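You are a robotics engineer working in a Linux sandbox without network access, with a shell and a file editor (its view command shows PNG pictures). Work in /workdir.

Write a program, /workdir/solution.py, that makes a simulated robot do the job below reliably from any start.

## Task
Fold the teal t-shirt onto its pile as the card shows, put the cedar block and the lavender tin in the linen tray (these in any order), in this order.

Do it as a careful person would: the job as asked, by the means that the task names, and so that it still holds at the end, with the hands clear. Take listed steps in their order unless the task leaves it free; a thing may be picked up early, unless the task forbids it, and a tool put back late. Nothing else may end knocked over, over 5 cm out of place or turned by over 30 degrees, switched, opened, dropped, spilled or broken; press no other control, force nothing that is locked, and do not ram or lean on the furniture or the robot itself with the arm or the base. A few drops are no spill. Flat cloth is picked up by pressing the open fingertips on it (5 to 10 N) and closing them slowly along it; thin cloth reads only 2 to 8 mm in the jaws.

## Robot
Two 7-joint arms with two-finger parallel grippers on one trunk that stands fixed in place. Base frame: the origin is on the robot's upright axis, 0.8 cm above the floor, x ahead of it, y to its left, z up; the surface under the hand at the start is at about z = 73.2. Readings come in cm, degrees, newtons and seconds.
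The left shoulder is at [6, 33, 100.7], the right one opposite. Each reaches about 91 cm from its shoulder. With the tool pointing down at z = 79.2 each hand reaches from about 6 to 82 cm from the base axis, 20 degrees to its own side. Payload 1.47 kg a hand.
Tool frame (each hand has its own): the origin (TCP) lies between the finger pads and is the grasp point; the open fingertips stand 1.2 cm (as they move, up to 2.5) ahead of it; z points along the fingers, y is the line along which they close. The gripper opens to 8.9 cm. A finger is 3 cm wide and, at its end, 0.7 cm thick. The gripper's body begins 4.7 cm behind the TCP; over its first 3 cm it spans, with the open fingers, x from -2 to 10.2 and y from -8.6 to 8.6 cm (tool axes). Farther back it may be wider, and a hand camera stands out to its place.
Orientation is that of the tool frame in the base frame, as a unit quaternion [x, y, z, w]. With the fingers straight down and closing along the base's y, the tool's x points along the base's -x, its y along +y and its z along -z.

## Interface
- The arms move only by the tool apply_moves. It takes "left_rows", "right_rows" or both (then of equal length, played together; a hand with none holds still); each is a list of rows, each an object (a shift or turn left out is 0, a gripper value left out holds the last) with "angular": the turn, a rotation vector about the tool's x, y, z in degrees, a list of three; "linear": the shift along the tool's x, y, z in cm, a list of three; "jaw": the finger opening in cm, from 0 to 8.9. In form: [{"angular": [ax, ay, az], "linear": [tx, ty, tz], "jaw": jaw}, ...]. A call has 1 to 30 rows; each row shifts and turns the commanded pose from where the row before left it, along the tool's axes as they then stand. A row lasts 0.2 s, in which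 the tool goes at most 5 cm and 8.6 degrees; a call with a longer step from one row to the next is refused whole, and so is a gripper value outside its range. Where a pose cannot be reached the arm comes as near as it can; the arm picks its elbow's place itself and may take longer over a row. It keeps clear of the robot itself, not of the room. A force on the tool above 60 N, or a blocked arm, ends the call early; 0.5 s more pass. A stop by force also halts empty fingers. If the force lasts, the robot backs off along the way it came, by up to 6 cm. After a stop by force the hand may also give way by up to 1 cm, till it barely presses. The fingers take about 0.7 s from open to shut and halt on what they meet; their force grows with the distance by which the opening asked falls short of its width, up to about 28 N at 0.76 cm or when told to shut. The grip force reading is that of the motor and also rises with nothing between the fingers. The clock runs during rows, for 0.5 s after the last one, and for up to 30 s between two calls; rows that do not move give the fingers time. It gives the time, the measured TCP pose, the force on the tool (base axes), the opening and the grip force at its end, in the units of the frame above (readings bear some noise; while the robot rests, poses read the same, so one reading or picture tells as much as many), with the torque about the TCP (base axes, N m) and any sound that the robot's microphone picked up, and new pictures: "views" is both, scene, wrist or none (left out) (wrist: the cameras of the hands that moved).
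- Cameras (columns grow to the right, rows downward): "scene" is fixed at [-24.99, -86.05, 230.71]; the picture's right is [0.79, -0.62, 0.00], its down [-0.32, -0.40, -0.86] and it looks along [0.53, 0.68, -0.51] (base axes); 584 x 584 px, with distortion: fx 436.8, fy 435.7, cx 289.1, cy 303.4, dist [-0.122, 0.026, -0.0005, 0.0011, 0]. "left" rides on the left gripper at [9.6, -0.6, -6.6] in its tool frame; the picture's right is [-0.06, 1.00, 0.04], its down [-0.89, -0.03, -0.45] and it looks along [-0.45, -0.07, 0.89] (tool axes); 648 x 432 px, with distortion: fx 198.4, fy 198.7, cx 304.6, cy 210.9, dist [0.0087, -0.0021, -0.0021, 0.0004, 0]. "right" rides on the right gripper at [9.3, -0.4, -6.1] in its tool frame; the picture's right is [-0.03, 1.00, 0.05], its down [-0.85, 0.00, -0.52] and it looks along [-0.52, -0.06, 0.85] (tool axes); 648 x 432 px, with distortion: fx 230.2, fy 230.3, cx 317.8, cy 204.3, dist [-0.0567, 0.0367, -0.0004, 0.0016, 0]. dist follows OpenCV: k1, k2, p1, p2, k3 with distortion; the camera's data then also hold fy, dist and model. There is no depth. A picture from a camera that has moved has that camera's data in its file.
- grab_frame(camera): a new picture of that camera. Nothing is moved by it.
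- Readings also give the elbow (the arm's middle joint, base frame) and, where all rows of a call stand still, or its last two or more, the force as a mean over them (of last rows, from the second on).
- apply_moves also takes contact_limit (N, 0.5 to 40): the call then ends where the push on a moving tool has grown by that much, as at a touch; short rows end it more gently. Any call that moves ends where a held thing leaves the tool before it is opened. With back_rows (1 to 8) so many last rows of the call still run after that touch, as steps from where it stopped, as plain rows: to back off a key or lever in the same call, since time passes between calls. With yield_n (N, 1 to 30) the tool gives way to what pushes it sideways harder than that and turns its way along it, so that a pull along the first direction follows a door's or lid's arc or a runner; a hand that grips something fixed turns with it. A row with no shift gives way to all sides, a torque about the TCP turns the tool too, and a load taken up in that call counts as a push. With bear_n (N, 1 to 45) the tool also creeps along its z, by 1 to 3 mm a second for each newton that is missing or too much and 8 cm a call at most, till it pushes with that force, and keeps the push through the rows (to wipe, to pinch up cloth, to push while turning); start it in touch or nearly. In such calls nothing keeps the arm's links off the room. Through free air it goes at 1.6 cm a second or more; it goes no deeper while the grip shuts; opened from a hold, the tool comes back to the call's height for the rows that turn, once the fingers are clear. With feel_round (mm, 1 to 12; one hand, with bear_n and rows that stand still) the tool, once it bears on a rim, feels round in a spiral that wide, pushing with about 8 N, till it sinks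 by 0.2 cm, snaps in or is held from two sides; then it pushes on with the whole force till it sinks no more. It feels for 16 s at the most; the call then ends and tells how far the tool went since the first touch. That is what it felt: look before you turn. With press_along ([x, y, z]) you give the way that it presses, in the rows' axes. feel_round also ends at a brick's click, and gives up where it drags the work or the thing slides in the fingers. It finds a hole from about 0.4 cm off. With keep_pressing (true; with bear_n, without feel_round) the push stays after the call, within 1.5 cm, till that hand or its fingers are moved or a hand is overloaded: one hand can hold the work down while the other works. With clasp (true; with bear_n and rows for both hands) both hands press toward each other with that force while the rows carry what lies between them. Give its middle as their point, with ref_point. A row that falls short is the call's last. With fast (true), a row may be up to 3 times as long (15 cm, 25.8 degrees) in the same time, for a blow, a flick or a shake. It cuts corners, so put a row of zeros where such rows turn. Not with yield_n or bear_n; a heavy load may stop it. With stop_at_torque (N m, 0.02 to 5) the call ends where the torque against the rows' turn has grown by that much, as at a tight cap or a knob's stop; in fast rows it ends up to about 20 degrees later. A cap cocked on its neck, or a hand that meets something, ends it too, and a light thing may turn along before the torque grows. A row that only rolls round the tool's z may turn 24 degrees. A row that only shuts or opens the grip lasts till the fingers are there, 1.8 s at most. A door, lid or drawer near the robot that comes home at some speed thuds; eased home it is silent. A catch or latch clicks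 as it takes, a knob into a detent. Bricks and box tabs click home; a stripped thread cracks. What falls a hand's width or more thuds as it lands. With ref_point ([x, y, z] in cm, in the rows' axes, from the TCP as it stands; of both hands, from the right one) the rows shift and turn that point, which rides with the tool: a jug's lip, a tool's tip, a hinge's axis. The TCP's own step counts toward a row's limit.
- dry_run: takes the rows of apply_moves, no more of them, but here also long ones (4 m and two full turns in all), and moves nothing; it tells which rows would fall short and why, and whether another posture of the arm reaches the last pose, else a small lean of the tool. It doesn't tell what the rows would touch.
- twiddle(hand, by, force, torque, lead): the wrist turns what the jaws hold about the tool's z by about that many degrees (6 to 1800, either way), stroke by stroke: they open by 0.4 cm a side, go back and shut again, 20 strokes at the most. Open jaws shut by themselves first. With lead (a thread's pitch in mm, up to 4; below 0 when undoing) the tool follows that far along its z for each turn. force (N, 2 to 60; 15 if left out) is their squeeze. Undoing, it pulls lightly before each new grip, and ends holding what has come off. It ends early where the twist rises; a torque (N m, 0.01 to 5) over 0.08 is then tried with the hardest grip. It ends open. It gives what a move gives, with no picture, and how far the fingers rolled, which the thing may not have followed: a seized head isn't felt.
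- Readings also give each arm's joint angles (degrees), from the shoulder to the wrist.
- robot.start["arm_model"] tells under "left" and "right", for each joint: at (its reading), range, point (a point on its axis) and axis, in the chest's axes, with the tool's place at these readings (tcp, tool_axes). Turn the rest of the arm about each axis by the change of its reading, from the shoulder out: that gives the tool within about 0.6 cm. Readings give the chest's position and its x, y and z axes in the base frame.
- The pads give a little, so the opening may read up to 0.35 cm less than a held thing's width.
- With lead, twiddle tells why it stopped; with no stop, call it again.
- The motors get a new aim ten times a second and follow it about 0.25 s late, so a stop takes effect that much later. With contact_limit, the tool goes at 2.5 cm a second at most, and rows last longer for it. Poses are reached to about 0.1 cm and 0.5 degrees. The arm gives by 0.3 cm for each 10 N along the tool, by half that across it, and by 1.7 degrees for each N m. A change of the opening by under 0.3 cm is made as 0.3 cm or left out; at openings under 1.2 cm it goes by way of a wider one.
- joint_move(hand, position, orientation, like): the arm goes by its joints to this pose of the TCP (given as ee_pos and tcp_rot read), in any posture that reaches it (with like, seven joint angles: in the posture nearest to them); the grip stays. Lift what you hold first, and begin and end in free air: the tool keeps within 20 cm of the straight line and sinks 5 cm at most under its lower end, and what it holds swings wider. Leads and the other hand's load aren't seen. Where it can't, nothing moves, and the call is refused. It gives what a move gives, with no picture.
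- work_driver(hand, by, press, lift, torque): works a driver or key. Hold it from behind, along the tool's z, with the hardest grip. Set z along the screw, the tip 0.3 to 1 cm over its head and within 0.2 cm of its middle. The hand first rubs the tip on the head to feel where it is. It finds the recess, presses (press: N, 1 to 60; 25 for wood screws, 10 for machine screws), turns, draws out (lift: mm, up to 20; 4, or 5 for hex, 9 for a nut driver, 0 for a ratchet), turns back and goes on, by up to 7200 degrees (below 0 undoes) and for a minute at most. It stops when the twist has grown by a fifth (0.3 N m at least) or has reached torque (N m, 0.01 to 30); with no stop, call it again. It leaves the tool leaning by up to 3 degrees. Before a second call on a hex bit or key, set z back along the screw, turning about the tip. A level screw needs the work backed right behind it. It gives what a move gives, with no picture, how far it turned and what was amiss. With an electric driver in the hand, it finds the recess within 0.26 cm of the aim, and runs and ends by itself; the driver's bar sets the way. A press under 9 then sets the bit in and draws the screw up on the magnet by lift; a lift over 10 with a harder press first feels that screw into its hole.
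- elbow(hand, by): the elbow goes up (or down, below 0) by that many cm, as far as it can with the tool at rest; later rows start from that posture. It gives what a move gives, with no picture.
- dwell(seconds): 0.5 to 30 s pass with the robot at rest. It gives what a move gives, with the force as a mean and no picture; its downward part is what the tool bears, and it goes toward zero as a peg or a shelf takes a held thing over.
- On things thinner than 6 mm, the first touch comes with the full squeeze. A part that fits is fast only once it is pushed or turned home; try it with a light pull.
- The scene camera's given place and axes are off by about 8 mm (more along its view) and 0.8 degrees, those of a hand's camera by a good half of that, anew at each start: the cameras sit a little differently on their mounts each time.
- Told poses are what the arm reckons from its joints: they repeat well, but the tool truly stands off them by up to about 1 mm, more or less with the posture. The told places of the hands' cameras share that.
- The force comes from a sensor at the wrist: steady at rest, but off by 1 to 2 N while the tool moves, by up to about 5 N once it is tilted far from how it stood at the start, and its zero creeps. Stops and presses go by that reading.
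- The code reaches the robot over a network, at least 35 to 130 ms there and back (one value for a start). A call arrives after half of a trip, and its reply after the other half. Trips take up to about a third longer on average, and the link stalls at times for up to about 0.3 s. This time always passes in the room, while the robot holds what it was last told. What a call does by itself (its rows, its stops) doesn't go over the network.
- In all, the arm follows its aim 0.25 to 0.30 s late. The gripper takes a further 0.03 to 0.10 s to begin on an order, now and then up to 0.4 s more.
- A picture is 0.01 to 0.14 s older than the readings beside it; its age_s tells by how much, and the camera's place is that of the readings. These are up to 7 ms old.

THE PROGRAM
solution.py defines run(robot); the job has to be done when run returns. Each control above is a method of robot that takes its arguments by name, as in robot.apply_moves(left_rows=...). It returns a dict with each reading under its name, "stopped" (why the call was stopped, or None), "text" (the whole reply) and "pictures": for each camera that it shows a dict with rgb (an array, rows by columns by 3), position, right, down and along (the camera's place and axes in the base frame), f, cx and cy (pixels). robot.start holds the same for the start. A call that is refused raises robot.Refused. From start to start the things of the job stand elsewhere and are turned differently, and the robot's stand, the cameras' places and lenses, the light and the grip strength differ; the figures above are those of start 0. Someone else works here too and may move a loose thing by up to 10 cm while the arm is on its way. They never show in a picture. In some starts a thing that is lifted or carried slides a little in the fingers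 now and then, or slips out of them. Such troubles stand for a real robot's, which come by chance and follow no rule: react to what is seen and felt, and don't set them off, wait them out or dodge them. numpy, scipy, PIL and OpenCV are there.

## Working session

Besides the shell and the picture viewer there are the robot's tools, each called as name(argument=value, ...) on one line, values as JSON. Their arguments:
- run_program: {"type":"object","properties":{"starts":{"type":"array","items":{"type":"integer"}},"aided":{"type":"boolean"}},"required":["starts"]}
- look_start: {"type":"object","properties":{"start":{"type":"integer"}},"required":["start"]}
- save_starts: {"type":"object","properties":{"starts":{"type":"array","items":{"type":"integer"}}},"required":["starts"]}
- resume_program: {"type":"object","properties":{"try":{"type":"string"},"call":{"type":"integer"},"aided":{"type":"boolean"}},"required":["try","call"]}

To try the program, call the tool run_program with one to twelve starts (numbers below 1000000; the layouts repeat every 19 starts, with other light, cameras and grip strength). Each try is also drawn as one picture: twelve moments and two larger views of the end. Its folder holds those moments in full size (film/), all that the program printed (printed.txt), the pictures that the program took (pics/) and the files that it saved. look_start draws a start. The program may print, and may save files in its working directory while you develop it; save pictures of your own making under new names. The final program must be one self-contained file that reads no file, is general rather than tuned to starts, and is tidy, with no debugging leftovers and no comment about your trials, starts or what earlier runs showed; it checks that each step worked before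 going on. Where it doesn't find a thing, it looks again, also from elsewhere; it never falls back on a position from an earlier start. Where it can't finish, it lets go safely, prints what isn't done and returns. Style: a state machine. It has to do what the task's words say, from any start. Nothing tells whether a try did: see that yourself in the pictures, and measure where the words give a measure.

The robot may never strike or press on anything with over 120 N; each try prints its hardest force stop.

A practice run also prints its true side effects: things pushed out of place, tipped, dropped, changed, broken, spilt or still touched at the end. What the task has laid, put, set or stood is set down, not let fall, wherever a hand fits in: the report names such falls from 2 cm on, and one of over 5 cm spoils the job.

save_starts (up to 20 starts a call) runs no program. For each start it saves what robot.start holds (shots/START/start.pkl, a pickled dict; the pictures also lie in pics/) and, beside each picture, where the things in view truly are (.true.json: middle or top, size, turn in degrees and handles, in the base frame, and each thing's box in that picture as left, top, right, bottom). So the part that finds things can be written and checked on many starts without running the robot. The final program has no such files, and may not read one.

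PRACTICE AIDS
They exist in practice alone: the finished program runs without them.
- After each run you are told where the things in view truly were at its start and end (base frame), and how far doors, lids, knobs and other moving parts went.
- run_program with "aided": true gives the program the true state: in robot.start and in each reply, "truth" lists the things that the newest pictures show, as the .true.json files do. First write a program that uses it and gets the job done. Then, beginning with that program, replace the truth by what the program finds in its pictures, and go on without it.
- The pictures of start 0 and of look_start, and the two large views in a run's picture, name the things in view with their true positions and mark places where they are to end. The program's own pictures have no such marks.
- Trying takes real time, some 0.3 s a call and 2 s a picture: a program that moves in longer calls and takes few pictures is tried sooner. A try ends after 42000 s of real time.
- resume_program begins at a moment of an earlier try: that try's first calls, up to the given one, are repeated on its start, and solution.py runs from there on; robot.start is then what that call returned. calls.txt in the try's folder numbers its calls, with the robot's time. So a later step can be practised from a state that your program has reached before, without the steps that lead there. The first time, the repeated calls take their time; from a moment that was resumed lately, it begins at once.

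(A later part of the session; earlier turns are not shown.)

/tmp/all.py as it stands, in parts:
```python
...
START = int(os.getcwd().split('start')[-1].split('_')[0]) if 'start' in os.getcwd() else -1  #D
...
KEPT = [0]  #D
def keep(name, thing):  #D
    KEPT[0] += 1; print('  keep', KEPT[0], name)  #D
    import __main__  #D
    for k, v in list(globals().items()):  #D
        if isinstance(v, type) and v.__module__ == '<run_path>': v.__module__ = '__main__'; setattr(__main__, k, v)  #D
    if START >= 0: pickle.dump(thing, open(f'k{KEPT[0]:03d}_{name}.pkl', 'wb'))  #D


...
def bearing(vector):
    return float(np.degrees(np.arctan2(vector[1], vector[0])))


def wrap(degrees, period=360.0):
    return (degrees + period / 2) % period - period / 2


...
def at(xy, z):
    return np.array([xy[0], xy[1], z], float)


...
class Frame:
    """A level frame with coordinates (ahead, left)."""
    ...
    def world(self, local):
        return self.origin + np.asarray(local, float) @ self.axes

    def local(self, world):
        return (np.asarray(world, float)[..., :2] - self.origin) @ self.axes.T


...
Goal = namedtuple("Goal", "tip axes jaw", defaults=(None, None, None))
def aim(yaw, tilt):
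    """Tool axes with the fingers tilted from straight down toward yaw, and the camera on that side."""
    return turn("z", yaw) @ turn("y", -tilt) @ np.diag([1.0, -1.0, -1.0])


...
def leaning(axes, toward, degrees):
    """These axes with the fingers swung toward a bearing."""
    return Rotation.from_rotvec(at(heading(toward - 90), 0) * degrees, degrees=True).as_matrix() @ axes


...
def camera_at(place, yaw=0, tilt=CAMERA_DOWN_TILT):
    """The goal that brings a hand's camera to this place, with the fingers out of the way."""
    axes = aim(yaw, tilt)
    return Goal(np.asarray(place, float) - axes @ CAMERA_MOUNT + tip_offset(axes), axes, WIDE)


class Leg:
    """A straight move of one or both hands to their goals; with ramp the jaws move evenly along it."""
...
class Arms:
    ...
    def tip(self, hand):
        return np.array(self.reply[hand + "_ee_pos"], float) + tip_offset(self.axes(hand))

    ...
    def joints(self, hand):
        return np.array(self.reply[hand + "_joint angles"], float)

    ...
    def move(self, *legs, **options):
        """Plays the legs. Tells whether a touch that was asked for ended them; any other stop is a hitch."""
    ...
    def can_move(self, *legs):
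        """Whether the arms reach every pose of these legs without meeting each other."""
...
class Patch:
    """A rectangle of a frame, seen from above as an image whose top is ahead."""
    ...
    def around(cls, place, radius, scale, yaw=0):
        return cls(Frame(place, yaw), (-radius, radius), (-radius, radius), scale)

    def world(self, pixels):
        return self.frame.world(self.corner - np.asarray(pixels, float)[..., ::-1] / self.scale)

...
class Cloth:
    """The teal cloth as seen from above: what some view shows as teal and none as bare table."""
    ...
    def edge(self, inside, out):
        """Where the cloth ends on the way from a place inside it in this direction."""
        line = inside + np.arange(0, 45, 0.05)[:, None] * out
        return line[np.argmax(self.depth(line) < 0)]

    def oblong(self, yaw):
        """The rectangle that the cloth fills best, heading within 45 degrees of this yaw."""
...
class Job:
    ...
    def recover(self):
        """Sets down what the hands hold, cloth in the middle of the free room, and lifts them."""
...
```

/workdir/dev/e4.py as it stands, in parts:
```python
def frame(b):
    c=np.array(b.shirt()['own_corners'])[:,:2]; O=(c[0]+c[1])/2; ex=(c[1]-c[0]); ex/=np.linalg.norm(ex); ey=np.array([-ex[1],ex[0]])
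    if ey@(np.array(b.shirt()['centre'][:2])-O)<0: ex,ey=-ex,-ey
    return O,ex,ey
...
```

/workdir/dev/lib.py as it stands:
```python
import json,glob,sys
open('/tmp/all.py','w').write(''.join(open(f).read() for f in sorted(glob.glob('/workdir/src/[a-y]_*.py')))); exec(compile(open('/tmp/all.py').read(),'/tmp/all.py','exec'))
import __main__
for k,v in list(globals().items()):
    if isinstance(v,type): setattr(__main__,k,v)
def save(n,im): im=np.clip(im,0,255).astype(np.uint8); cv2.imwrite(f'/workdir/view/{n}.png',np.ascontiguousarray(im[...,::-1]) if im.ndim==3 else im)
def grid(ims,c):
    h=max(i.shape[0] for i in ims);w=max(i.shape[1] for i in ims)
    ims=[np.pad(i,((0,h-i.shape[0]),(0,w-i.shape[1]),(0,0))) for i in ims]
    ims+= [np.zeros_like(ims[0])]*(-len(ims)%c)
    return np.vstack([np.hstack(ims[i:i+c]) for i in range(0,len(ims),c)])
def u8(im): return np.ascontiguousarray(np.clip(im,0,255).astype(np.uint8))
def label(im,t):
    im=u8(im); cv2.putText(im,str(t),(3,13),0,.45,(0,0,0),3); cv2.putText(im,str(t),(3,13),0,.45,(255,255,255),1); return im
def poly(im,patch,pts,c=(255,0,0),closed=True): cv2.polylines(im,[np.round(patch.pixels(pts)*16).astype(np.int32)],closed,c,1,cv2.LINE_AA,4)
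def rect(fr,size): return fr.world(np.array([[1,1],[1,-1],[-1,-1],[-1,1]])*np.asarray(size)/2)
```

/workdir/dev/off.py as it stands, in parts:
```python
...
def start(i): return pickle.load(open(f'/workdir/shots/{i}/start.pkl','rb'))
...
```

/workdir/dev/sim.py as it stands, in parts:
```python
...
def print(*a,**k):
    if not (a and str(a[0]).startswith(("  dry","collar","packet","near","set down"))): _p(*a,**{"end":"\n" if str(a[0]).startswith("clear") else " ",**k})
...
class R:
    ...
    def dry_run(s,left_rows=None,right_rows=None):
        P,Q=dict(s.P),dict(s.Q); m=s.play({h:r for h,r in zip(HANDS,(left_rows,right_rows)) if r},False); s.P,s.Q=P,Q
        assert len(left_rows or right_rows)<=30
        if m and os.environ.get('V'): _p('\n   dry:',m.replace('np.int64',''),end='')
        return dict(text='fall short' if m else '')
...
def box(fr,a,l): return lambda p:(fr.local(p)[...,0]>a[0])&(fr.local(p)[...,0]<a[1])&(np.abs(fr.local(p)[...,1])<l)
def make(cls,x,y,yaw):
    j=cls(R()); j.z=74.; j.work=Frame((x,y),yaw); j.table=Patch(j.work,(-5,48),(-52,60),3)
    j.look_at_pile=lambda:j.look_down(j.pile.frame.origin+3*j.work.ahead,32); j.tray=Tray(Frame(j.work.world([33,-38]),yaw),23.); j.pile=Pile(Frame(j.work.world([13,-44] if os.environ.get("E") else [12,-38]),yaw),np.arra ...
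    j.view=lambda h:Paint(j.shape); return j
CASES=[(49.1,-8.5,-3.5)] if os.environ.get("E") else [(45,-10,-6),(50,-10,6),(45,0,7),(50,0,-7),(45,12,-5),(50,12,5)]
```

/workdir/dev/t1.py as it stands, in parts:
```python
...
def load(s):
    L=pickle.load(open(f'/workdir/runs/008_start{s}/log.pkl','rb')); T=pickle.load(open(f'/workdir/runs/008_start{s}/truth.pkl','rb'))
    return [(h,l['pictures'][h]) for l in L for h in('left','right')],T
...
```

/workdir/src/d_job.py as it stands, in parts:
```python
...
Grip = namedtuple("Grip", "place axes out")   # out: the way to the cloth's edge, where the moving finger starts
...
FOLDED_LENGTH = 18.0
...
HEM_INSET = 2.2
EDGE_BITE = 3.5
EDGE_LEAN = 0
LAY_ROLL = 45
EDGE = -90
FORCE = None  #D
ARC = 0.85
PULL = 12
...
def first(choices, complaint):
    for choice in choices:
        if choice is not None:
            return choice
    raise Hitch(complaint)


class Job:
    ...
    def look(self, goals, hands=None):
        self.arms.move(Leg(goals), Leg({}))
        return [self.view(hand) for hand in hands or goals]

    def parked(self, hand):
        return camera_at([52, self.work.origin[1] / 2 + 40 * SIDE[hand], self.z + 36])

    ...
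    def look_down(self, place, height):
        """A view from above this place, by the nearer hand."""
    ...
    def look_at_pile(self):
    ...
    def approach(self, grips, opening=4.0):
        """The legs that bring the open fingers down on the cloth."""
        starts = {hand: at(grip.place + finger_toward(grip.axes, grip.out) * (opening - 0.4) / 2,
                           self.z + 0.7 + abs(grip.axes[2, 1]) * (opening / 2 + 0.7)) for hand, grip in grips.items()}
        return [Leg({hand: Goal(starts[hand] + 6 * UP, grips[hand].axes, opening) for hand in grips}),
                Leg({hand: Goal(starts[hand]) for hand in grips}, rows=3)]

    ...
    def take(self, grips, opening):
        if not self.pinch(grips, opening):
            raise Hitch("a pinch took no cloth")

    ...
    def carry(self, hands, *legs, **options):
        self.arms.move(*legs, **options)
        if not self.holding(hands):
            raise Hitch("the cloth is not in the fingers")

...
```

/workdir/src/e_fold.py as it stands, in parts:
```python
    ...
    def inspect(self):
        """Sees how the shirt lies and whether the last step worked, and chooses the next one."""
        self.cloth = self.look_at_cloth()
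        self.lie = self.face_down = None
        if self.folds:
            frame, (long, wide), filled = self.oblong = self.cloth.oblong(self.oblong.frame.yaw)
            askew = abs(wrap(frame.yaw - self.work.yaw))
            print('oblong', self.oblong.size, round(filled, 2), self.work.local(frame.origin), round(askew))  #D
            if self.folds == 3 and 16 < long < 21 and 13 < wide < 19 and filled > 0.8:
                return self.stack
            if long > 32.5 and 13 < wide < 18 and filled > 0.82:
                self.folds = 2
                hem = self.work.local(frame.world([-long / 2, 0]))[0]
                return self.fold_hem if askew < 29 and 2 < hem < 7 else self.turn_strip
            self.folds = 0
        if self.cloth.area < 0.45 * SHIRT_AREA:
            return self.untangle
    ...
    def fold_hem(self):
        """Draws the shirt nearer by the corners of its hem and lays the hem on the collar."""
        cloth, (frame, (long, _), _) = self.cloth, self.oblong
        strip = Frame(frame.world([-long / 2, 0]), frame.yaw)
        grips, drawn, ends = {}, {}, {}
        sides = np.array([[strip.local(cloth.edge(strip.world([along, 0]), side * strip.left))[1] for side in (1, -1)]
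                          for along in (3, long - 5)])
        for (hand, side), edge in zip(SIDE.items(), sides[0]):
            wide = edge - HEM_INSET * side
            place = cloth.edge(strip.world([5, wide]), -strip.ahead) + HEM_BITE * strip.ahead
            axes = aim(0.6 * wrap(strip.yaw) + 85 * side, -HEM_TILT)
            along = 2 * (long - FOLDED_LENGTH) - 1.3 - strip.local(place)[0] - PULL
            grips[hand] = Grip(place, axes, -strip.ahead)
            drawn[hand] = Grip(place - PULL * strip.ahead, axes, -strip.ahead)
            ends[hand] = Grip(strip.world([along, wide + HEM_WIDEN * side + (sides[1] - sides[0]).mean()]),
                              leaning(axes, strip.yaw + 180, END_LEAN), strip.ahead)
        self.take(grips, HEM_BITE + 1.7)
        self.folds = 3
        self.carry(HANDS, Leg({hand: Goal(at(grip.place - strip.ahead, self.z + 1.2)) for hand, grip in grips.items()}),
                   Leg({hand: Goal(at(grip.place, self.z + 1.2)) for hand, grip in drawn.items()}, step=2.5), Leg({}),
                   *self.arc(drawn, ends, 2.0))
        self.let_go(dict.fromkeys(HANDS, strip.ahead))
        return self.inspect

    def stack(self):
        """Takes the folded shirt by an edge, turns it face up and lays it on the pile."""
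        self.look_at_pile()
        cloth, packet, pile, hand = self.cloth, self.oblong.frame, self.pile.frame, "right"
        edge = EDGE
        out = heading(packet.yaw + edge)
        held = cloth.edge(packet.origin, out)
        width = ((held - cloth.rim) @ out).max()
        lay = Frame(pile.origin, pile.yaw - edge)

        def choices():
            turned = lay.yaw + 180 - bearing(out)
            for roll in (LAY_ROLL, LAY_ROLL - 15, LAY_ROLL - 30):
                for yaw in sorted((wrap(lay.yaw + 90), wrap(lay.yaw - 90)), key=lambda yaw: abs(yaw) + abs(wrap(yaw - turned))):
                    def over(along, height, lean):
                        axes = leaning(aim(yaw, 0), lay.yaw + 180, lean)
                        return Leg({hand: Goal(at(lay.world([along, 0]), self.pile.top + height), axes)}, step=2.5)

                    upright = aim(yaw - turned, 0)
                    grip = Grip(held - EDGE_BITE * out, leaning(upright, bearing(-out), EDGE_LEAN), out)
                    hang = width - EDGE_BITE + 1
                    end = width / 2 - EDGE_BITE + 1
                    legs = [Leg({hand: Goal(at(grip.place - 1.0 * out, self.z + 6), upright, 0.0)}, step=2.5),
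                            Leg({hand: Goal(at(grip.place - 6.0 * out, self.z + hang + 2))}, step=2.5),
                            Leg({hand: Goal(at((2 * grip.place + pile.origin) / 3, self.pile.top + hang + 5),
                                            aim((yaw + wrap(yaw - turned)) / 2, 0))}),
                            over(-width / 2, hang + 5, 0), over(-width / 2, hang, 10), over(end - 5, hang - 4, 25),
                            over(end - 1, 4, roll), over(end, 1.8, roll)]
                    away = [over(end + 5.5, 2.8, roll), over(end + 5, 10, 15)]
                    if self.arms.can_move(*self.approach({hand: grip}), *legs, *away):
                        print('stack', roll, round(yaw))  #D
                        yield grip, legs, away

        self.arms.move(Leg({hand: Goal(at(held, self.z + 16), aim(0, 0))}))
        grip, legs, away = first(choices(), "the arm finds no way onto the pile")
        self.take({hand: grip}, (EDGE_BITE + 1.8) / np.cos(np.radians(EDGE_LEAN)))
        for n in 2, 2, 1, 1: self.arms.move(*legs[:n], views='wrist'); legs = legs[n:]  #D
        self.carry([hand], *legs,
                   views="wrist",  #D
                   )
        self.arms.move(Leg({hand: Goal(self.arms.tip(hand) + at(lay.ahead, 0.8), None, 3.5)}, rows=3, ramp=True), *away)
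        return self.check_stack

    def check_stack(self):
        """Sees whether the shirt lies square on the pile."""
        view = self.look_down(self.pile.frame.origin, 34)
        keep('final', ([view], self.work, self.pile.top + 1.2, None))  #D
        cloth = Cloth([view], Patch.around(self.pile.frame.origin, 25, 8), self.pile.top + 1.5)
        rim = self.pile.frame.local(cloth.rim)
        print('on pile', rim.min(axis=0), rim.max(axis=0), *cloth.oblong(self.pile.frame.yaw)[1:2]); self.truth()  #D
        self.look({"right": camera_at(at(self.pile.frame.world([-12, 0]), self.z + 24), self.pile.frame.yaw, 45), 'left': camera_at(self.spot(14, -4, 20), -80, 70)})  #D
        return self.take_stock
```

View /workdir/view/a.png

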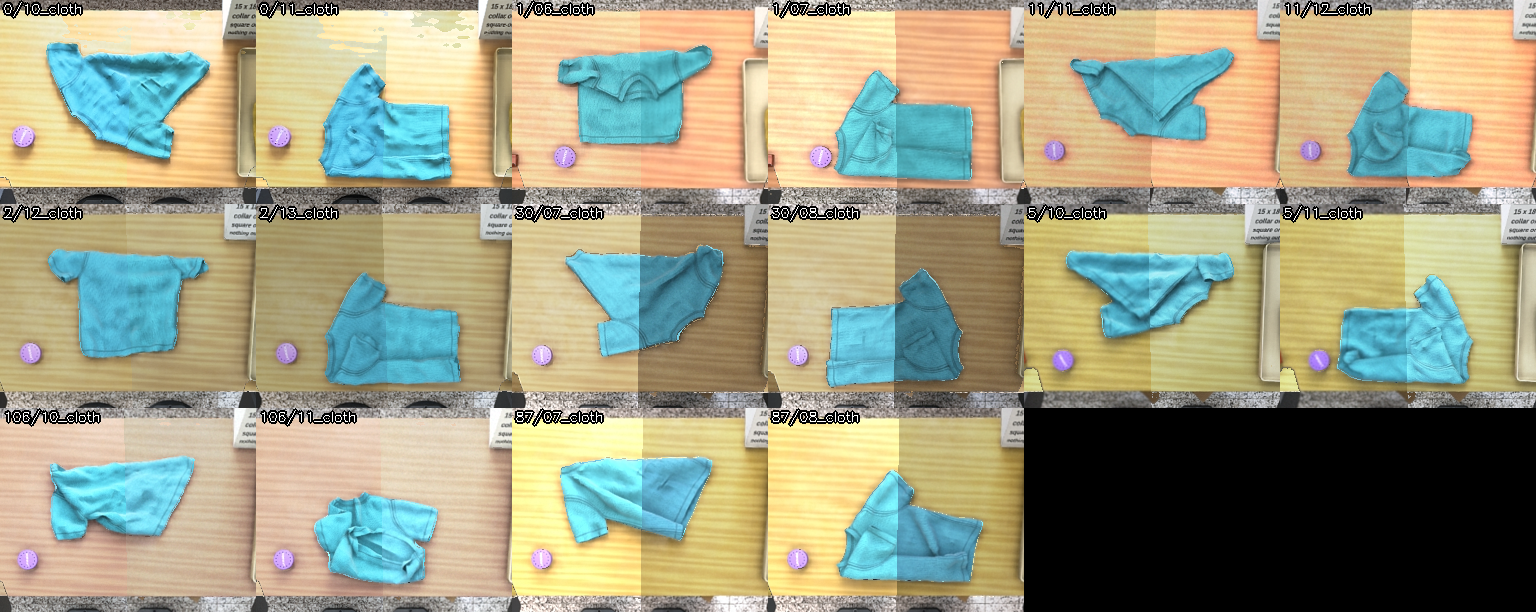

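```bash
cd /workdir/dev; for s in 11 30 49 68 87 106 125 144 163 182; do echo $s $(grep "^misfit\|^oblong\|^spread" ../runs/017_start$s/printed.txt | head -8 | cut -c1-50); done;  R=24 python kv.py 4 8 17_87/7,8 17_106/7,8 17_125/7,8 17_30/7,8 17_182/7,8,9 17_163/9
```

```text
11 misfit 0.07 yaw -3 crease [116.7 85.7] down False spread right flips False askew 68 35 20 misfit 0.08 yaw -84 crease [6.1 8.5] down False oblong [34.9 14.2] 0.9 [10.9 2.9] 89 oblong [34.2 14.3] 0.9 [20.5 4.9] 16 oblong [18.2 16. ] 0.85 [16.5 5.3] 20
30 misfit 0.08 yaw -3 crease [116.7 85.7] down False spread right flips False askew 68 35 20 misfit 0.08 yaw -87 crease [6.6 7.6] down False oblong [34.4 14.4] 0.95 [10.6 1.7] 90 oblong [34.4 14.9] 0.9 [19.4 4.4] 20 oblong [18.2 15.5] 0.9 [16.3 5.5] 20
49 misfit 0.11 yaw -3 crease [116.7 85.7] down False spread right flips False askew 68 35 20 misfit 0.07 yaw -87 crease [7.9 8.9] down False oblong [34.9 14.8] 0.93 [10.3 2.1] 89 oblong [35. 15.4] 0.88 [20.7 4.5] 16 oblong [17.9 16.3] 0.86 [17.3 4.5] 22
68 misfit 0.09 yaw -3 crease [116.7 85.7] down False spread right flips False askew 67 35 20 misfit 0.07 yaw -88 crease [7.8 8.5] down False oblong [34.9 14.4] 0.92 [9.9 1.7] 89 oblong [35.1 14.5] 0.92 [20.6 4.6] 16 oblong [18.3 15. ] 0.9 [14.3 6.2] 18
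87 misfit 0.08 yaw -3 crease [116.7 85.7] down False spread left flips False askew -75 35 20 misfit 0.08 yaw 88 crease [7.6 9.2] down False oblong [35.5 15.7] 0.79 [ 7.8 -3. ] 95 misfit 0.37 yaw -126 crease [-11. 9.2] down Non misfit 0.28 yaw -137 crease [-10. 13.4] down Fal spread right flips False askew -67 35 20 misfit 1.45
106 misfit 0.11 yaw -3 crease [116.7 85.7] down False spread left flips False askew -75 35 20 misfit 0.09 yaw 88 crease [8.3 9.1] down False oblong [34.9 15.8] 0.8 [ 7.6 -2.1] 92 misfit 0.31 yaw -63 crease [11.3 -3.4] down None spread right flips False askew 6 35 20 misfit 0.56 yaw -81 crease [2.1 6.8] down None
125 misfit 0.1 yaw -4 crease [116.7 85.7] down False spread left flips False askew -74 35 20 misfit 0.08 yaw 88 crease [8.5 9.1] down False oblong [35.3 14.7] 0.83 [ 7.8 -1.5] 93 oblong [35.5 14.2] 0.85 [20.1 9.1] 20 oblong [17.4 15.5] 0.86 [13.8 7.5] 19
144 misfit 0.11 yaw -3 crease [116.7 85.7] down False spread right flips False askew 68 35 20 misfit 0.06 yaw -87 crease [7.7 8.6] down False oblong [35.3 15.3] 0.86 [9.3 2. ] 90 oblong [34.8 15.3] 0.86 [20.9 4.3] 15 oblong [18. 15.8] 0.85 [17.6 5. ] 15
163 misfit 0.09 yaw -4 crease [116.7 85.7] down False spread left flips False askew -75 35 20 misfit 0.11 yaw 88 crease [7.9 8.3] down False spread left flips True askew -20 35 20 misfit 0.32 yaw 93 crease [8.8 8.1] down True oblong [34.4 15. ] 0.89 [9.4 0.9] 94 oblong [34.8 14.7] 0.88 [20.1 8.8] 19 oblong [17.8 14.7] 0.88 [16.9 8.2] 19
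182 misfit 0.09 yaw -4 crease [116.7 85.7] down False spread left flips False askew -75 35 20 misfit 0.11 yaw 88 crease [7.6 9. ] down False spread left flips True askew -21 35 20 misfit 0.21 yaw 92 crease [8.8 7.8] down True misfit 0.28 yaw 91 crease [7.9 7.3] down True oblong [34.9 15.6] 0.94 [10.7 0.7] 90 oblong [35.7 15.6] 0.9 [19.1 8.6] 21
```

View /workdir/view/a.png

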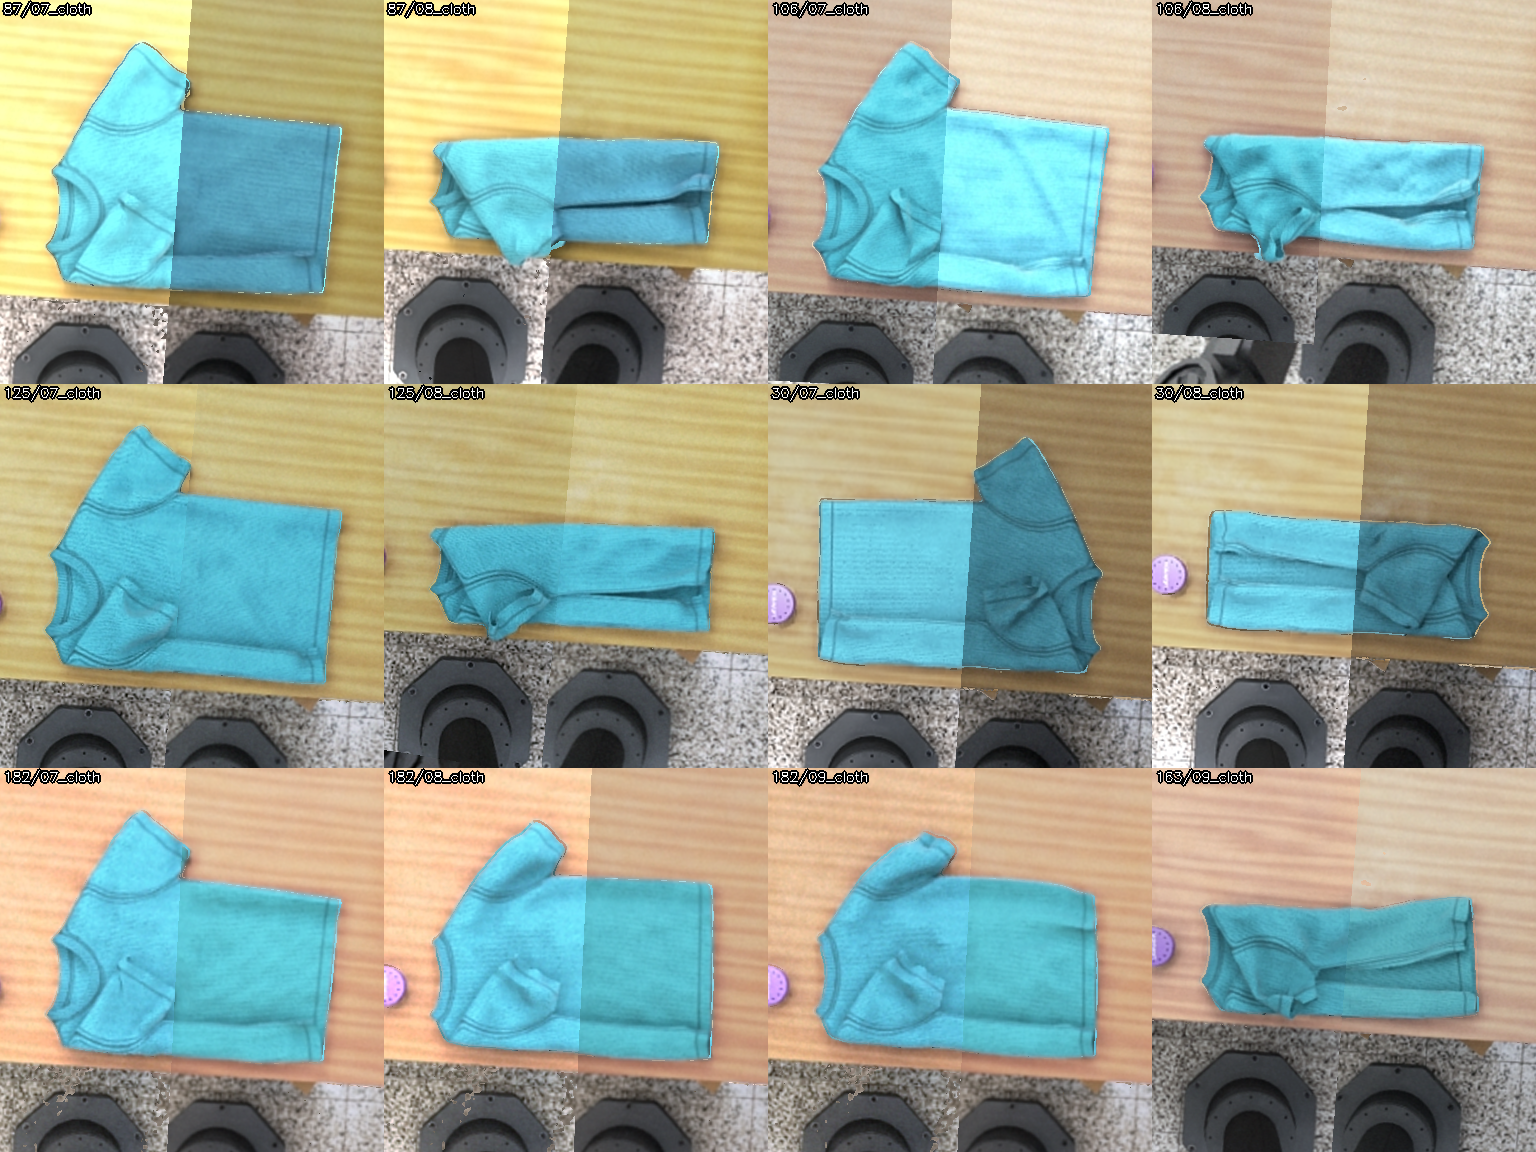

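```bash
cd /workdir; for s in 87 106 30 163; do grep "^z " runs/017_start$s/printed.txt | cut -c1-40; awk '/STATE fold_far_side/,/STATE inspect/' runs/017_start$s/printed.txt | cut -c1-170 | grep -v "STATE\|keep"; done
```

```text
z 74.29 work [49.1 -8.4] -3.5 room -31.0
  pinch n13 dt3.6 t78 r320 | l [81.4 -4.5 75. ] F1 3.47 q[ -6  91  64  52 -16  20 -67] | r [ 71.  -29.1  75. ] F0 3.47 q[ -6  49  13  78 -13  54 -54] 
  pinch n8 dt2.1 t80 r349 | l [80.4 -5.7 74.5] F5 0.24 q[ -6  91  64  55 -17  17 -66] | r [ 69.6 -28.9  74.5] F6 0.24 q[ -6  46  14  83 -13  50 -53] 
  carry n14 dt3.6 t84 r401 | l [54.2 -4.2 76. ] F1 0.24 q[  9  45  35  90 -30  53 -20] | r [ 62.8 -28.1  75.8] F1 0.24 q[ -9  34  15 103 -11  44 -52] 
  let_go n7 dt2.1 t86 r433 | l [50.5 -4.2 82. ] F0 2.96 q[  7  35  39  98 -25  56 -19] | r [ 59.2 -27.3  81.9] F0 3.03 q[-10  22  18 110  -8  48 -53] 
z 74.17 work [48.8 -8.1] -4.0 room -31.0
  pinch n13 dt3.8 t78 r267 | l [81.  -4.4 75. ] F1 3.53 q[ -2  87  57  47  -2  27 -75] | r [ 70.3 -28.5  74.9] F0 3.44 q[ -6  48  14  80 -13  53 -52] 
  pinch n8 dt2.9 t80 r310 | l [79.7 -5.4 74.3] F5 0.27 q[ -4  87  57  53  -2  22 -75] | r [ 69.  -28.2  74.5] F6 0.27 q[ -6  46  14  84 -14  50 -51] 
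  carry n12 dt3.0 t84 r360 | l [54.2 -3.1 75.9] F1 0.27 q[ 15  41  25  93 -22  50 -26] | r [ 60.9 -27.   75.7] F1 0.27 q[ -9  31  16 108 -12  42 -49] 
  let_go n7 dt2.2 t86 r392 | l [50.5 -3.1 81.8] F0 3.0 q[ 14  30  29 100 -18  54 -25] | r [ 57.3 -26.2  81.7] F0 3.0 q[-10  18  19 115  -8  46 -50] 
z 74.29 work [48.8 -8.1] -3.5 room -31.0
  pinch n12 dt3.5 t75 r293 | l [71.9  9.1 74.8] F0 3.43 q[  3  64  32  56 -29  65 -39] | r [ 80.  -16.1  75. ] F1 3.48 q[ 11  65 -11  54  49  54 -88] 
  pinch n8 dt2.8 t78 r332 | l [70.6  8.7 74.4] F5 0.29 q[  2  61  32  62 -29  61 -37] | r [ 78.7 -15.3  74.3] F5 0.21 q[ 12  62 -10  61  50  51 -90] 
  carry n11 dt2.8 t81 r373 | l [65.7  8.6 75.8] F1 0.29 q[  0  51  32  78 -29  58 -32] | r [ 56.1 -14.9  76.1] F1 0.21 q[ 44  29 -26 112  19  42 -62] 
  let_go n7 dt2.2 t83 r398 | l [62.   8.3 81.8] F1 2.96 q[ -3  40  36  88 -26  60 -31] | r [ 52.3 -14.2  82. ] F0 2.99 q[ 51  17 -31 119  12  46 -56] 
z 74.2 work [49.1 -8.4] -3.5 room -31.0 
  pinch n13 dt3.6 t97 r482 | l [78.5 -2.3 74.9] F3 3.47 q[ -9  86  62  55 -29  32 -56] | r [ 72.1 -23.2  74.8] F0 3.47 q[-17  61  43  69 -41  64 -42] 
  pinch n8 dt2.2 t99 r508 | l [77.5 -3.1 74.4] F7 0.27 q[ -9  85  61  59 -30  30 -54] | r [ 70.7 -23.2  74.5] F5 0.27 q[-19  58  43  75 -42  61 -40] 
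  carry n11 dt3.1 t102 r556 | l [56.  -2.1 75.6] F1 0.27 q[  2  49  43  89 -38  56 -12] | r [ 61.6 -22.5  75.7] F0 0.27 q[-30  44  48 102 -40  53 -33] 
  let_go n7 dt2.0 t104 r585 | l [52.2 -2.4 81.6] F1 2.96 q[ -1  40  49  96 -34  59 -11] | r [ 57.9 -22.1  81.8] F0 3.04 q[-37  33  55 110 -33  54 -35] 
```

```bash
cd /workdir; cat dev/sim.py; cat dev/s.sh; cat dev/build.sh; cat dev/lib.py; for s in 49 68 182; do grep "on pile\|TRUE corners\|^stack" runs/017_start$s/printed.txt | cut -c1-200; done
```

```text
"""kinematic robot with min-norm IK, limits and a capsule model; synthetic cloth"""
from lib import *
exec(open('/workdir/dev/kin.py').read())
_s=pickle.load(open('/workdir/shots/0/start.pkl','rb'))
A={h:Arm(_s['arm_model'][h],_s['chest position'],_s['chest axes']) for h in HANDS}
Arms.show=lambda *a:None; Job.truth=lambda s:None
def keep(*a): pass
_p=print
def print(*a,**k):
    if not (a and str(a[0]).startswith(("  dry","collar","packet","near","set down"))): _p(*a,**{"end":"\n" if str(a[0]).startswith("clear") else " ",**k})
import lib; lib.print=print; lib.keep=keep
class R:
    g=.3
    class Refused(Exception): pass
    def __init__(s):
        s.Q={h:np.radians([15,-29,-2,140,-11,41,20.]) for h in HANDS}; s.P={h:[*A[h].fk(s.Q[h])[:2],8.9] for h in HANDS}; s.t=0; s.start=s.rep(); s.clear=99; s.wind=0; s.body=99
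    def rep(s,stop=None,text=''):
        r=dict(time_s=s.t,stopped=stop,text='time_s\n'+text,pictures={})
        for h,(p,M,j) in s.P.items(): r.update({h+'_ee_pos':p.tolist(),h+'_tcp_rot':Rotation.from_matrix(M).as_quat().tolist(),h+'_finger_gap':max(j,s.g),h+'_force':[0,0,0],h+'_joint angles':np.degrees(s.Q[h]),h+'_grasp_force':5})
        return r
    def play(s,rows,real):
        for i in range(len(next(iter(rows.values())))):
            n=int(max(max(length(r[i].get('linear',[0]))/5.01,length(r[i].get('angular',[0]))/12) for r in rows.values()))+1; P0=dict(s.P)
            for f in np.arange(1,n+1)/n:
                for h,rr in rows.items():
                    r=rr[i]; p,M,j=P0[h]; p=p+M@(f*np.array(r.get('linear',[0,0,0]))); M=M@Rotation.from_rotvec(f*np.array(r.get('angular',[0,0,0])),degrees=True).as_matrix()
                    q,e,a=A[h].ik(p,M,s.Q[h],it=15); s.Q[h]=q; s.P[h]=[p,M,r.get('jaw',j)]
                    if e>.4 or a>3: s.P[h][:2]=A[h].fk(q)[:2]; return f'{h} row {i+1} short {e:.1f} {a:.0f} q{np.degrees(q).astype(int)}'
                c=clearance(A,s.Q)
                if real: s.clear=min(s.clear,c[0]); s.wind=np.max([s.wind+np.zeros(4),*[np.degrees(np.abs(q[[0,2,4,6]])) for q in s.Q.values()]],0); s.body=min(s.body,*[trunk(A[h],s.Q[h]) for h in rows])
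                if c[0]<float(os.environ.get('CL',1.5)): return f'row {i+1} the arm would meet the other arm {c[1:]}'
    def apply_moves(s,left_rows=None,right_rows=None,contact_limit=None,**k):
        rows={h:r for h,r in zip(HANDS,(left_rows,right_rows)) if r}; s.t+=.2*len(left_rows or right_rows)+.7
        for rr in rows.values():
            for r in rr: assert len(rr)<=30 and length(r['linear'])<=5 and length(r['angular'])<=8.6,r
        m=s.play(rows,True)
        if m: print('   !',m,end=' ')
        return s.rep('touch' if contact_limit==3 else None,'out of reach '+m if m else '')
    def dry_run(s,left_rows=None,right_rows=None):
        P,Q=dict(s.P),dict(s.Q); m=s.play({h:r for h,r in zip(HANDS,(left_rows,right_rows)) if r},False); s.P,s.Q=P,Q
        assert len(left_rows or right_rows)<=30
        if m and os.environ.get('V'): _p('\n   dry:',m.replace('np.int64',''),end='')
        return dict(text='fall short' if m else '')
    def joint_move(s,hand,position,orientation,like=None):
        M=Rotation.from_quat(orientation).as_matrix(); q,e,a=A[hand].ik(np.array(position),M,np.radians(like))
        if e>.3: raise s.Refused('no')
        s.Q[hand]=q; s.P[hand]=[np.array(position),M,s.P[hand][2]]; s.t+=2.5; return s.rep()
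    def dwell(s,seconds): return s.rep()
class Paint:
    def __init__(s,f): s.f=f
    def top(s,patch,z): return np.where(s.f(patch.places)[...,None],np.float32([60,170,180]),np.float32([200,160,90]))
def box(fr,a,l): return lambda p:(fr.local(p)[...,0]>a[0])&(fr.local(p)[...,0]<a[1])&(np.abs(fr.local(p)[...,1])<l)
def make(cls,x,y,yaw):
    j=cls(R()); j.z=74.; j.work=Frame((x,y),yaw); j.table=Patch(j.work,(-5,48),(-52,60),3)
    j.look_at_pile=lambda:j.look_down(j.pile.frame.origin+3*j.work.ahead,32); j.tray=Tray(Frame(j.work.world([33,-38]),yaw),23.); j.pile=Pile(Frame(j.work.world([13,-44] if os.environ.get("E") else [12,-38]),yaw),np.array([17.1,15.8]),78.4)
    j.view=lambda h:Paint(j.shape); return j
CASES=[(49.1,-8.5,-3.5)] if os.environ.get("E") else [(45,-10,-6),(50,-10,6),(45,0,7),(50,0,-7),(45,12,-5),(50,12,5)]
V=1 python3 /workdir/dev/s1.py "$@" 2>&1 | sed 's/strip \[[^c]*//; s/the arm would meet the other arm//; s/  */ /g' | tr -d '\n' | sed 's/ t [0-9]*/\n/g' | cut -c1-260
cd /workdir/src; cat [a-z]_*.py > ../solution.py; python3 -m py_compile ../solution.py
import json,glob,sys
open('/tmp/all.py','w').write(''.join(open(f).read() for f in sorted(glob.glob('/workdir/src/[a-y]_*.py')))); exec(compile(open('/tmp/all.py').read(),'/tmp/all.py','exec'))
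import __main__
for k,v in list(globals().items()):
    if isinstance(v,type): setattr(__main__,k,v)
def save(n,im): im=np.clip(im,0,255).astype(np.uint8); cv2.imwrite(f'/workdir/view/{n}.png',np.ascontiguousarray(im[...,::-1]) if im.ndim==3 else im)
def grid(ims,c):
    h=max(i.shape[0] for i in ims);w=max(i.shape[1] for i in ims)
    ims=[np.pad(i,((0,h-i.shape[0]),(0,w-i.shape[1]),(0,0))) for i in ims]
    ims+= [np.zeros_like(ims[0])]*(-len(ims)%c)
    return np.vstack([np.hstack(ims[i:i+c]) for i in range(0,len(ims),c)])
def u8(im): return np.ascontiguousarray(np.clip(im,0,255).astype(np.uint8))
def label(im,t):
    im=u8(im); cv2.putText(im,str(t),(3,13),0,.45,(0,0,0),3); cv2.putText(im,str(t),(3,13),0,.45,(255,255,255),1); return im
def poly(im,patch,pts,c=(255,0,0),closed=True): cv2.polylines(im,[np.round(patch.pixels(pts)*16).astype(np.int32)],closed,c,1,cv2.LINE_AA,4)
def rect(fr,size): return fr.world(np.array([[1,1],[1,-1],[-1,-1],[-1,1]])*np.asarray(size)/2)
stack 45 -98
on pile [-8.8 -7.2] [9.4 8. ] [18.2 15.2]
  TRUE corners [[-7.1, -6.0], [10.1, -4.9], [8.4, 7.4], [-7.5, 6.7]] neck [ 9.1 -0.3]
stack 45 -98
on pile [-10.5  -8.1] [9.8 7.9] [20.7 15.8]
  TRUE corners [[-8.4, -6.5], [10.1, -7.1], [8.4, 8.1], [-8.2, 5.1]] neck [ 9.4 -2.3]
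stack 45 82
on pile [-9.7 -8.2] [8.6 8. ] [18.3 15.8]
  TRUE corners [[-8.6, -7.0], [5.1, -7.9], [9.0, 3.3], [-8.1, 7.4]] neck [ 7.  -0.9]
```

```bash
cd /workdir; cp -r src dev/src17; python3 - <<'E'
import re
p='src/e_fold.py'; t=open(p).read()
i=t.index('    def stack(self):'); k=t.index('    def check_stack')
t=t[:i]+'''    def stack(self):
        """Takes the folded shirt by its crease, turns it face up and lays it on the pile."""
        self.look_at_pile()
        packet, pile, hand = self.oblong.frame, self.pile.frame, "right"
        out = -packet.ahead
        place = self.cloth.edge(packet.origin, out) - CREASE_BITE * out
        hang = FOLDED_LENGTH - HELD_LENGTH
        collar, crease = FOLDED_LENGTH / 2, FOLDED_LENGTH / 2 - hang
        swing = pile.yaw - bearing(out)

        def choices():
            for roll in (LAY_ROLL, LAY_ROLL - 15, LAY_ROLL - 30):
                for yaw in sorted((wrap(pile.yaw + 90), wrap(pile.yaw - 90)), key=lambda yaw: abs(yaw) + abs(wrap(yaw - swing))):
                    def over(ahead, height, lean, jaw=None):
                        axes = leaning(aim(yaw, 0), pile.yaw, lean)
                        return Leg({hand: Goal(at(pile.world([ahead, 0]), self.pile.top + height), axes, jaw)},
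                                   rows=3 if jaw else 1, step=2.5, ramp=True)

                    upright = aim(yaw - swing, 0)
                    grip = Grip(place, leaning(upright, packet.yaw, EDGE_LEAN), out)
                    legs = [Leg({hand: Goal(at(place - out, self.z + 6), upright, 0.0)}, step=2.5),
                            Leg({hand: Goal(at(place - 6 * out, self.z + hang + 2))}, step=2.5),
                            Leg({hand: Goal(at((2 * place + pile.origin) / 3, self.pile.top + hang + 5),
                                            aim((yaw + wrap(yaw - swing)) / 2, 0))}),
                            over(collar, hang + 5, 0), over(collar, hang, 10), over(crease + 5, hang - 4, 25),
                            over(crease + 1, 4, roll), over(crease, LAY_REST, roll)]
                    away = [over(crease - 1, LAY_REST + 0.8, roll, 3.5), over(crease - 5.5, 2.8, roll), over(crease - 5, 10, 15)]
                    if self.arms.can_move(*self.approach({hand: grip}), *legs, *away):
                        print('stack', roll, round(yaw))  #D
                        yield grip, legs, away

        self.arms.move(Leg({hand: Goal(at(place, self.z + 16), aim(0, 0))}))
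        grip, legs, away = first(choices(), "the arm finds no way onto the pile")
        self.take({hand: grip}, (CREASE_BITE + 1.8) / np.cos(np.radians(EDGE_LEAN)))
        self.carry([hand], *legs)
        self.arms.move(*away)
        return self.smooth

    def smooth(self):
        """Pats the crease of the shirt on the pile flat."""
        self.report()  #D
        pile, hand = self.pile.frame, "right"
        axes = aim(pile.yaw, 0)

        def over(ahead, left, height):
            return Leg({hand: Goal(at(pile.world([ahead, left]), self.pile.top + height), axes, PAT_JAW)})

        for ahead, left in PATS:
            self.arms.move(over(ahead, left, 7), over(ahead, left, 2.8))
            self.arms.move(Leg({hand: Goal()}, rows=4), *[over(ahead - PAT_STROKE, left, 2.8)] * 3, bear_n=PAT_FORCE)
            self.arms.move(over(ahead - PAT_STROKE, left, 7))
            self.truth()  #D
        return self.check_stack

'''+'''    def check_stack(self):
        """Sees whether the shirt lies square on the pile."""
        self.report()  #D
        return self.take_stock if THINGS else None
'''
t=t.replace("along = 2 * (long - FOLDED_LENGTH) - 1.3 - strip.local(place)[0] - PULL","along = long + HEM_OVER - strip.local(place)[0] - PULL")
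t=t.replace("16 < long < 21 and 13 < wide < 19 and filled > 0.8","16 < long < 22 and 13 < wide < 19 and filled > 0.8")
open(p,'w').write(t)
p='src/d_job.py'; t=open(p).read()
t=t.replace("EDGE_BITE = 3.5\n","CREASE_BITE = 3.0\nHELD_LENGTH = 2.2\nLAY_REST = 1.8\nHEM_OVER = 2.0\nPAT_JAW = 4.0\nPAT_FORCE = 10\nPAT_STROKE = 0\nPATS = (-7, 0), (-7, 4), (-7, -4)\nTHINGS = False\n").replace("EDGE = -90\n","")
open(p,'w').write(t)
E
cat > src/z_dev.py <<'E'


R_, L_ = (-1, 'right'), (1, 'left')
RUN = int(os.path.basename(os.getcwd())[:3]) if START >= 0 else 0
VAR = {18: dict(HEM_OVER=2.5), 19: dict(HEM_OVER=0, CREASE_BITE=5.0, HELD_LENGTH=4.0, PAT_STROKE=1.5, PAT_FORCE=4, PATS=((-5, 0),)),
       20: dict(HEM_OVER=1.5, CREASE_BITE=2.0, HELD_LENGTH=1.5, PAT_FORCE=25)}.get(RUN, {})
RESUME = '/workdir/runs/017_start30/k110_job.pkl'
LIMIT = 400
class Dev(Job):
    def truth(self):
        for t in self.robot.dry_run(left_rows=[{}]).get('truth', []):
            if 'teal' in t['name']:
                print('  TRUE top', round(t['top_z'] - self.z, 1))
                self.true = t
    def look_at_cloth(self):
        cloth = Job.look_at_cloth(self); self.truth()
        return cloth
    def report(self):
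        view = self.look_down(self.pile.frame.origin, 34)
        keep('final', ([view], self.work, self.pile.top + 1.2, None))
        cloth = Cloth([view], Patch.around(self.pile.frame.origin, 25, 8), self.pile.top + 1.5)
        rim = self.pile.frame.local(cloth.rim); ob = cloth.oblong(self.pile.frame.yaw)
        print('on pile', rim.min(axis=0), rim.max(axis=0), ob.size, round(ob.filled, 2), 'yaw', round(wrap(ob.frame.yaw - self.pile.frame.yaw))); self.true = None; self.truth()
        if self.true: print('  corners', self.pile.frame.local(np.array(self.true['corners'])).round(1).tolist(), 'neck', self.pile.frame.local(self.true['neck']))
        v = self.look({"right": camera_at(at(self.pile.frame.world([0, 21]), self.z + 14), self.pile.frame.yaw - 90, 88), 'left': self.parked('left')}, ['right'])
        keep('side', v)

def run(robot):
    import traceback, __main__
    globals().update(VAR); print('VAR', VAR)
    j = Dev(robot); state = anchor = j.survey; n = 0
    try:
        if robot.start['time_s'] > 1:
            for k, v in list(globals().items()):
                if isinstance(v, type): setattr(__main__, k, v)
            vars(j).update(pickle.load(open(RESUME, 'rb'))); j.table = Patch(j.work, (-5, 48), (-70, 70), 5); state = j.inspect
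        while state and n < 80 and j.arms.reply['time_s'] < LIMIT + 150 * (anchor == j.take_stock):
            print('STATE', state.__name__, 't', j.arms.reply['time_s']); n += 1
            if state in (j.find_room, j.inspect, j.take_stock): anchor = state
            if state != j.inspect and START >= 0 and j.tray: keep_ = KEPT[0]; KEPT[0] = 99 + n; keep('job', {k: v for k, v in vars(j).items() if k not in ('robot', 'arms', 'cloth', 'table')}); KEPT[0] = keep_
            try:
                state = state()
            except Hitch as e:
                print('HITCH', e); state = anchor
                try: j.recover()
                except Hitch as e: print('HITCH2', e)
    except Exception as e:
        print('CRASH', traceback.format_exc(-3))
    print(' ' * 2500)
E
sh dev/build.sh; grep -A1 "^STATE" runs/017_start30/printed.txt | grep -v "^--" | cut -c1-50 | head -24; sed -n '56,68p' runs/017_start30/calls.txt; cat dev/s1.py | head -50; python3 - <<'E'
import pickle,sys
sys.path.insert(0,'/workdir/dev')
from lib import *
k=pickle.load(open('/workdir/runs/017_start30/k001_survey.pkl','rb'))
for t in k[2]:
    if 'shirt' in t['name'] or 'pile' in t['name']: print(str(t)[:900])
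E
```

```text
STATE survey t 0.0
  survey n0 dt4.1 t4 r3 | l [ 48.7  25.  102.6] F1
STATE find_room t 32.4
  lift_hands n2 dt1.2 t34 r38 | l [67.5 14.2 89.4]
STATE inspect t 43.4
  look n6 dt2.3 t46 r52 | l [ 57.5   5.3 103.5] F1
STATE spread t 45.7
  keep 104 job
STATE inspect t 67.3
  lift_hands n2 dt1.8 t69 r284 | l [59.5 11.9 89.3
STATE fold_far_side t 71.9
  keep 106 job
STATE inspect t 83.2
  lift_hands n2 dt1.0 t84 r399 | l [61.9 12.3 89.1
STATE turn_strip t 87.0
  keep 108 job
STATE inspect t 99.6
  lift_hands n3 dt2.0 t102 r505 | l [57.4  3.1 89.
STATE fold_hem t 104.8
  keep 110 job
STATE inspect t 117.9
  lift_hands n2 dt1.1 t119 r650 | l [73.7  2.4 89.
STATE stack t 123.2
  keep 112 job
56 115.7 s apply_moves
57 117.9 s apply_moves
58 119.0 s apply_moves
59 123.2 s apply_moves
60 123.3 s grab_frame
61 123.4 s grab_frame
62 123.6 s dry_run
63 126.0 s apply_moves
64 126.1 s grab_frame
65 129.6 s apply_moves
66 129.7 s dry_run
67 132.5 s apply_moves
68 134.7 s apply_moves
from sim import *
import lib
def lie_at(j,a,l,yaw,fold=(0,99)): return Lie((*j.work.world([a,l]),j.work.yaw+yaw,*fold))
for name in sys.argv[1:]:
  if '=' in name: exec(name,vars(lib)); continue
  for i,c in enumerate(CASES):
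    j=make(Job,*c); sg=-1 if name[-1]=='-' else 1; st=name.strip('+-'); j.face_down=None; lib.FORCE=None
    j.lie=lie_at(j,10.5,-17.5*sg,90*sg,(90*sg,7.5)); fr=j.lie.frame
    if st in('flatL','flatR'): j.lie=lie_at(j,2.5,0,0); lib.FORCE=(1 if st[-1]=='L' else -1,'left' if sg>0 else 'right'); st='spread'
    if st=='diag': j.lie=lie_at(j,39.5,-9.6*sg,144*sg,(-143*sg,3.2)); st='spread'
    j.shape=lambda p:j.lie.depth(p)>0
    if st in('fold_hem','stack'): k=sg if st=='fold_hem' else lib.__dict__.get('K',1); fr=Frame(j.work.world([3.8,np.clip(j.work.local([50,-lib.HEM_ASIDE*k])[1],-9,9)]),c[2]/2+22*k)
    if st in('fold_hem','turn_strip'): j.shape=box(fr,(0,35),7.5)
    if st=='stack': j.shape=box(fr,(5.5,23.3),7.5); lib.EDGE={'+':90,'-':-90}.get(name[-1],180)
    print(name,c,end=' ')
    try:
        j.cloth=j.look_at_cloth(); j.oblong=j.cloth.oblong(fr.yaw)
        if st=='pick':
            j.robot.g=3; j.wanted='cedar block'; j.things[j.wanted]=Thing(Frame(j.work.world([8,38]),i*30+5*sg),np.array([6,3.])); FINDERS[j.wanted]=lambda *a:j.things[j.wanted]
            x=j.pick
            while x!=j.take_stock: x=x()
        else: print(getattr(j,st)().__name__[:3])
        j.look_at_cloth()
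    except Hitch as e: print('HITCH',e,end=' ')
    print(f'clear {j.robot.clear:.0f} body {j.robot.body:.0f} wind {j.robot.wind.astype(int)} t {j.robot.t:.0f}')
{'name': 'teal baby t-shirt', 'centre': [69.1, -11.4, 74.5], 'corners': [[49.4, -22.5, 74.7], [75.3, -33.3, 74.5], [80.4, 8.2, 74.5], [52.7, 4.2, 74.4]], 'top_z': 75.1, 'own_corners': [[52.7, 4.2, 74.4], [49.4, -22.5, 74.7], [75.3, -33.3, 74.5], [80.4, 8.2, 74.5]], 'lies_open': 1.0, 'neck': [85.1, -13.4, 74.4]}
{'name': 'teal baby t-shirt', 'centre': [69.1, -11.4, 74.5], 'corners': [[49.4, -22.5, 74.7], [75.3, -33.3, 74.5], [80.4, 8.2, 74.5], [52.7, 4.2, 74.4]], 'top_z': 75.1, 'own_corners': [[52.7, 4.2, 74.4], [49.4, -22.5, 74.7], [75.3, -33.3, 74.5], [80.4, 8.2, 74.5]], 'lies_open': 1.0, 'neck': [85.1, -13.4, 74.4]}
```

```bash
cd /workdir; sed -n '48,55p' runs/017_start30/calls.txt; cd dev; E=1 python3 - <<'E'
from sim import *
j=make(Job,*CASES[0]); j.shape=box(j.work,(0,3),3); j.report=lambda:None
j.pile=j.pile._replace(frame=Frame((59.7,-53.6),-8.5))
for tilt,h,a,l,y in (88,14,0,21,-90),(80,15,-4,21,-80),(70,16,-6,20,-70),(60,16,-6,20,-70):
  try:
    j.look_down(j.pile.frame.origin,34)
    g=camera_at(at(j.pile.frame.world([a, l]), j.z + h), j.pile.frame.yaw +y, tilt)
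    j.look({"right": g, 'left': j.parked('left')}, ['right']); print(tilt,'ok',j.pile.frame.local(g.tip),g.tip[2]-j.z,j.arms.joints('right'),'\n')
    j.look_down(j.pile.frame.origin,34); j.smooth()
  except Hitch as e: print(tilt,e,'\n')
E
```

```text
48 99.6 s apply_moves
49 101.6 s apply_moves
50 104.8 s apply_moves
51 105.0 s grab_frame
52 105.0 s grab_frame
53 105.2 s dry_run
54 109.1 s apply_moves
55 111.3 s apply_moves
88 ok [-0.  12.5] 2.746064923488646 [ 20.9  70.8  -3.   67.3 -65.1 105.  141.2] 
 80 ok [-2.8 14.2] 2.670886323280641 [ 17.8  54.3   4.9  92.3 -70.6  95.  149.8] 
 70 ok [-4.4 15.7] 2.6663865267958613 [ 12.5  41.2  10.5 109.6 -76.   82.7 151.5] 
 60 ok [-5.2 17.9] 2.0670218285603994 [ 14.1  36.1   7.6 112.  -69.1  72.8 147.3] 
 
```

```bash
cd /workdir; sed -i 's/self.pile.frame.world(\[0, 21\]), self.z + 14), self.pile.frame.yaw - 90, 88)/self.pile.frame.world([-2, 22]), self.z + 17), self.pile.frame.yaw - 80, 75)/' src/z_dev.py; sh dev/build.sh
```

```text
(no output)
```

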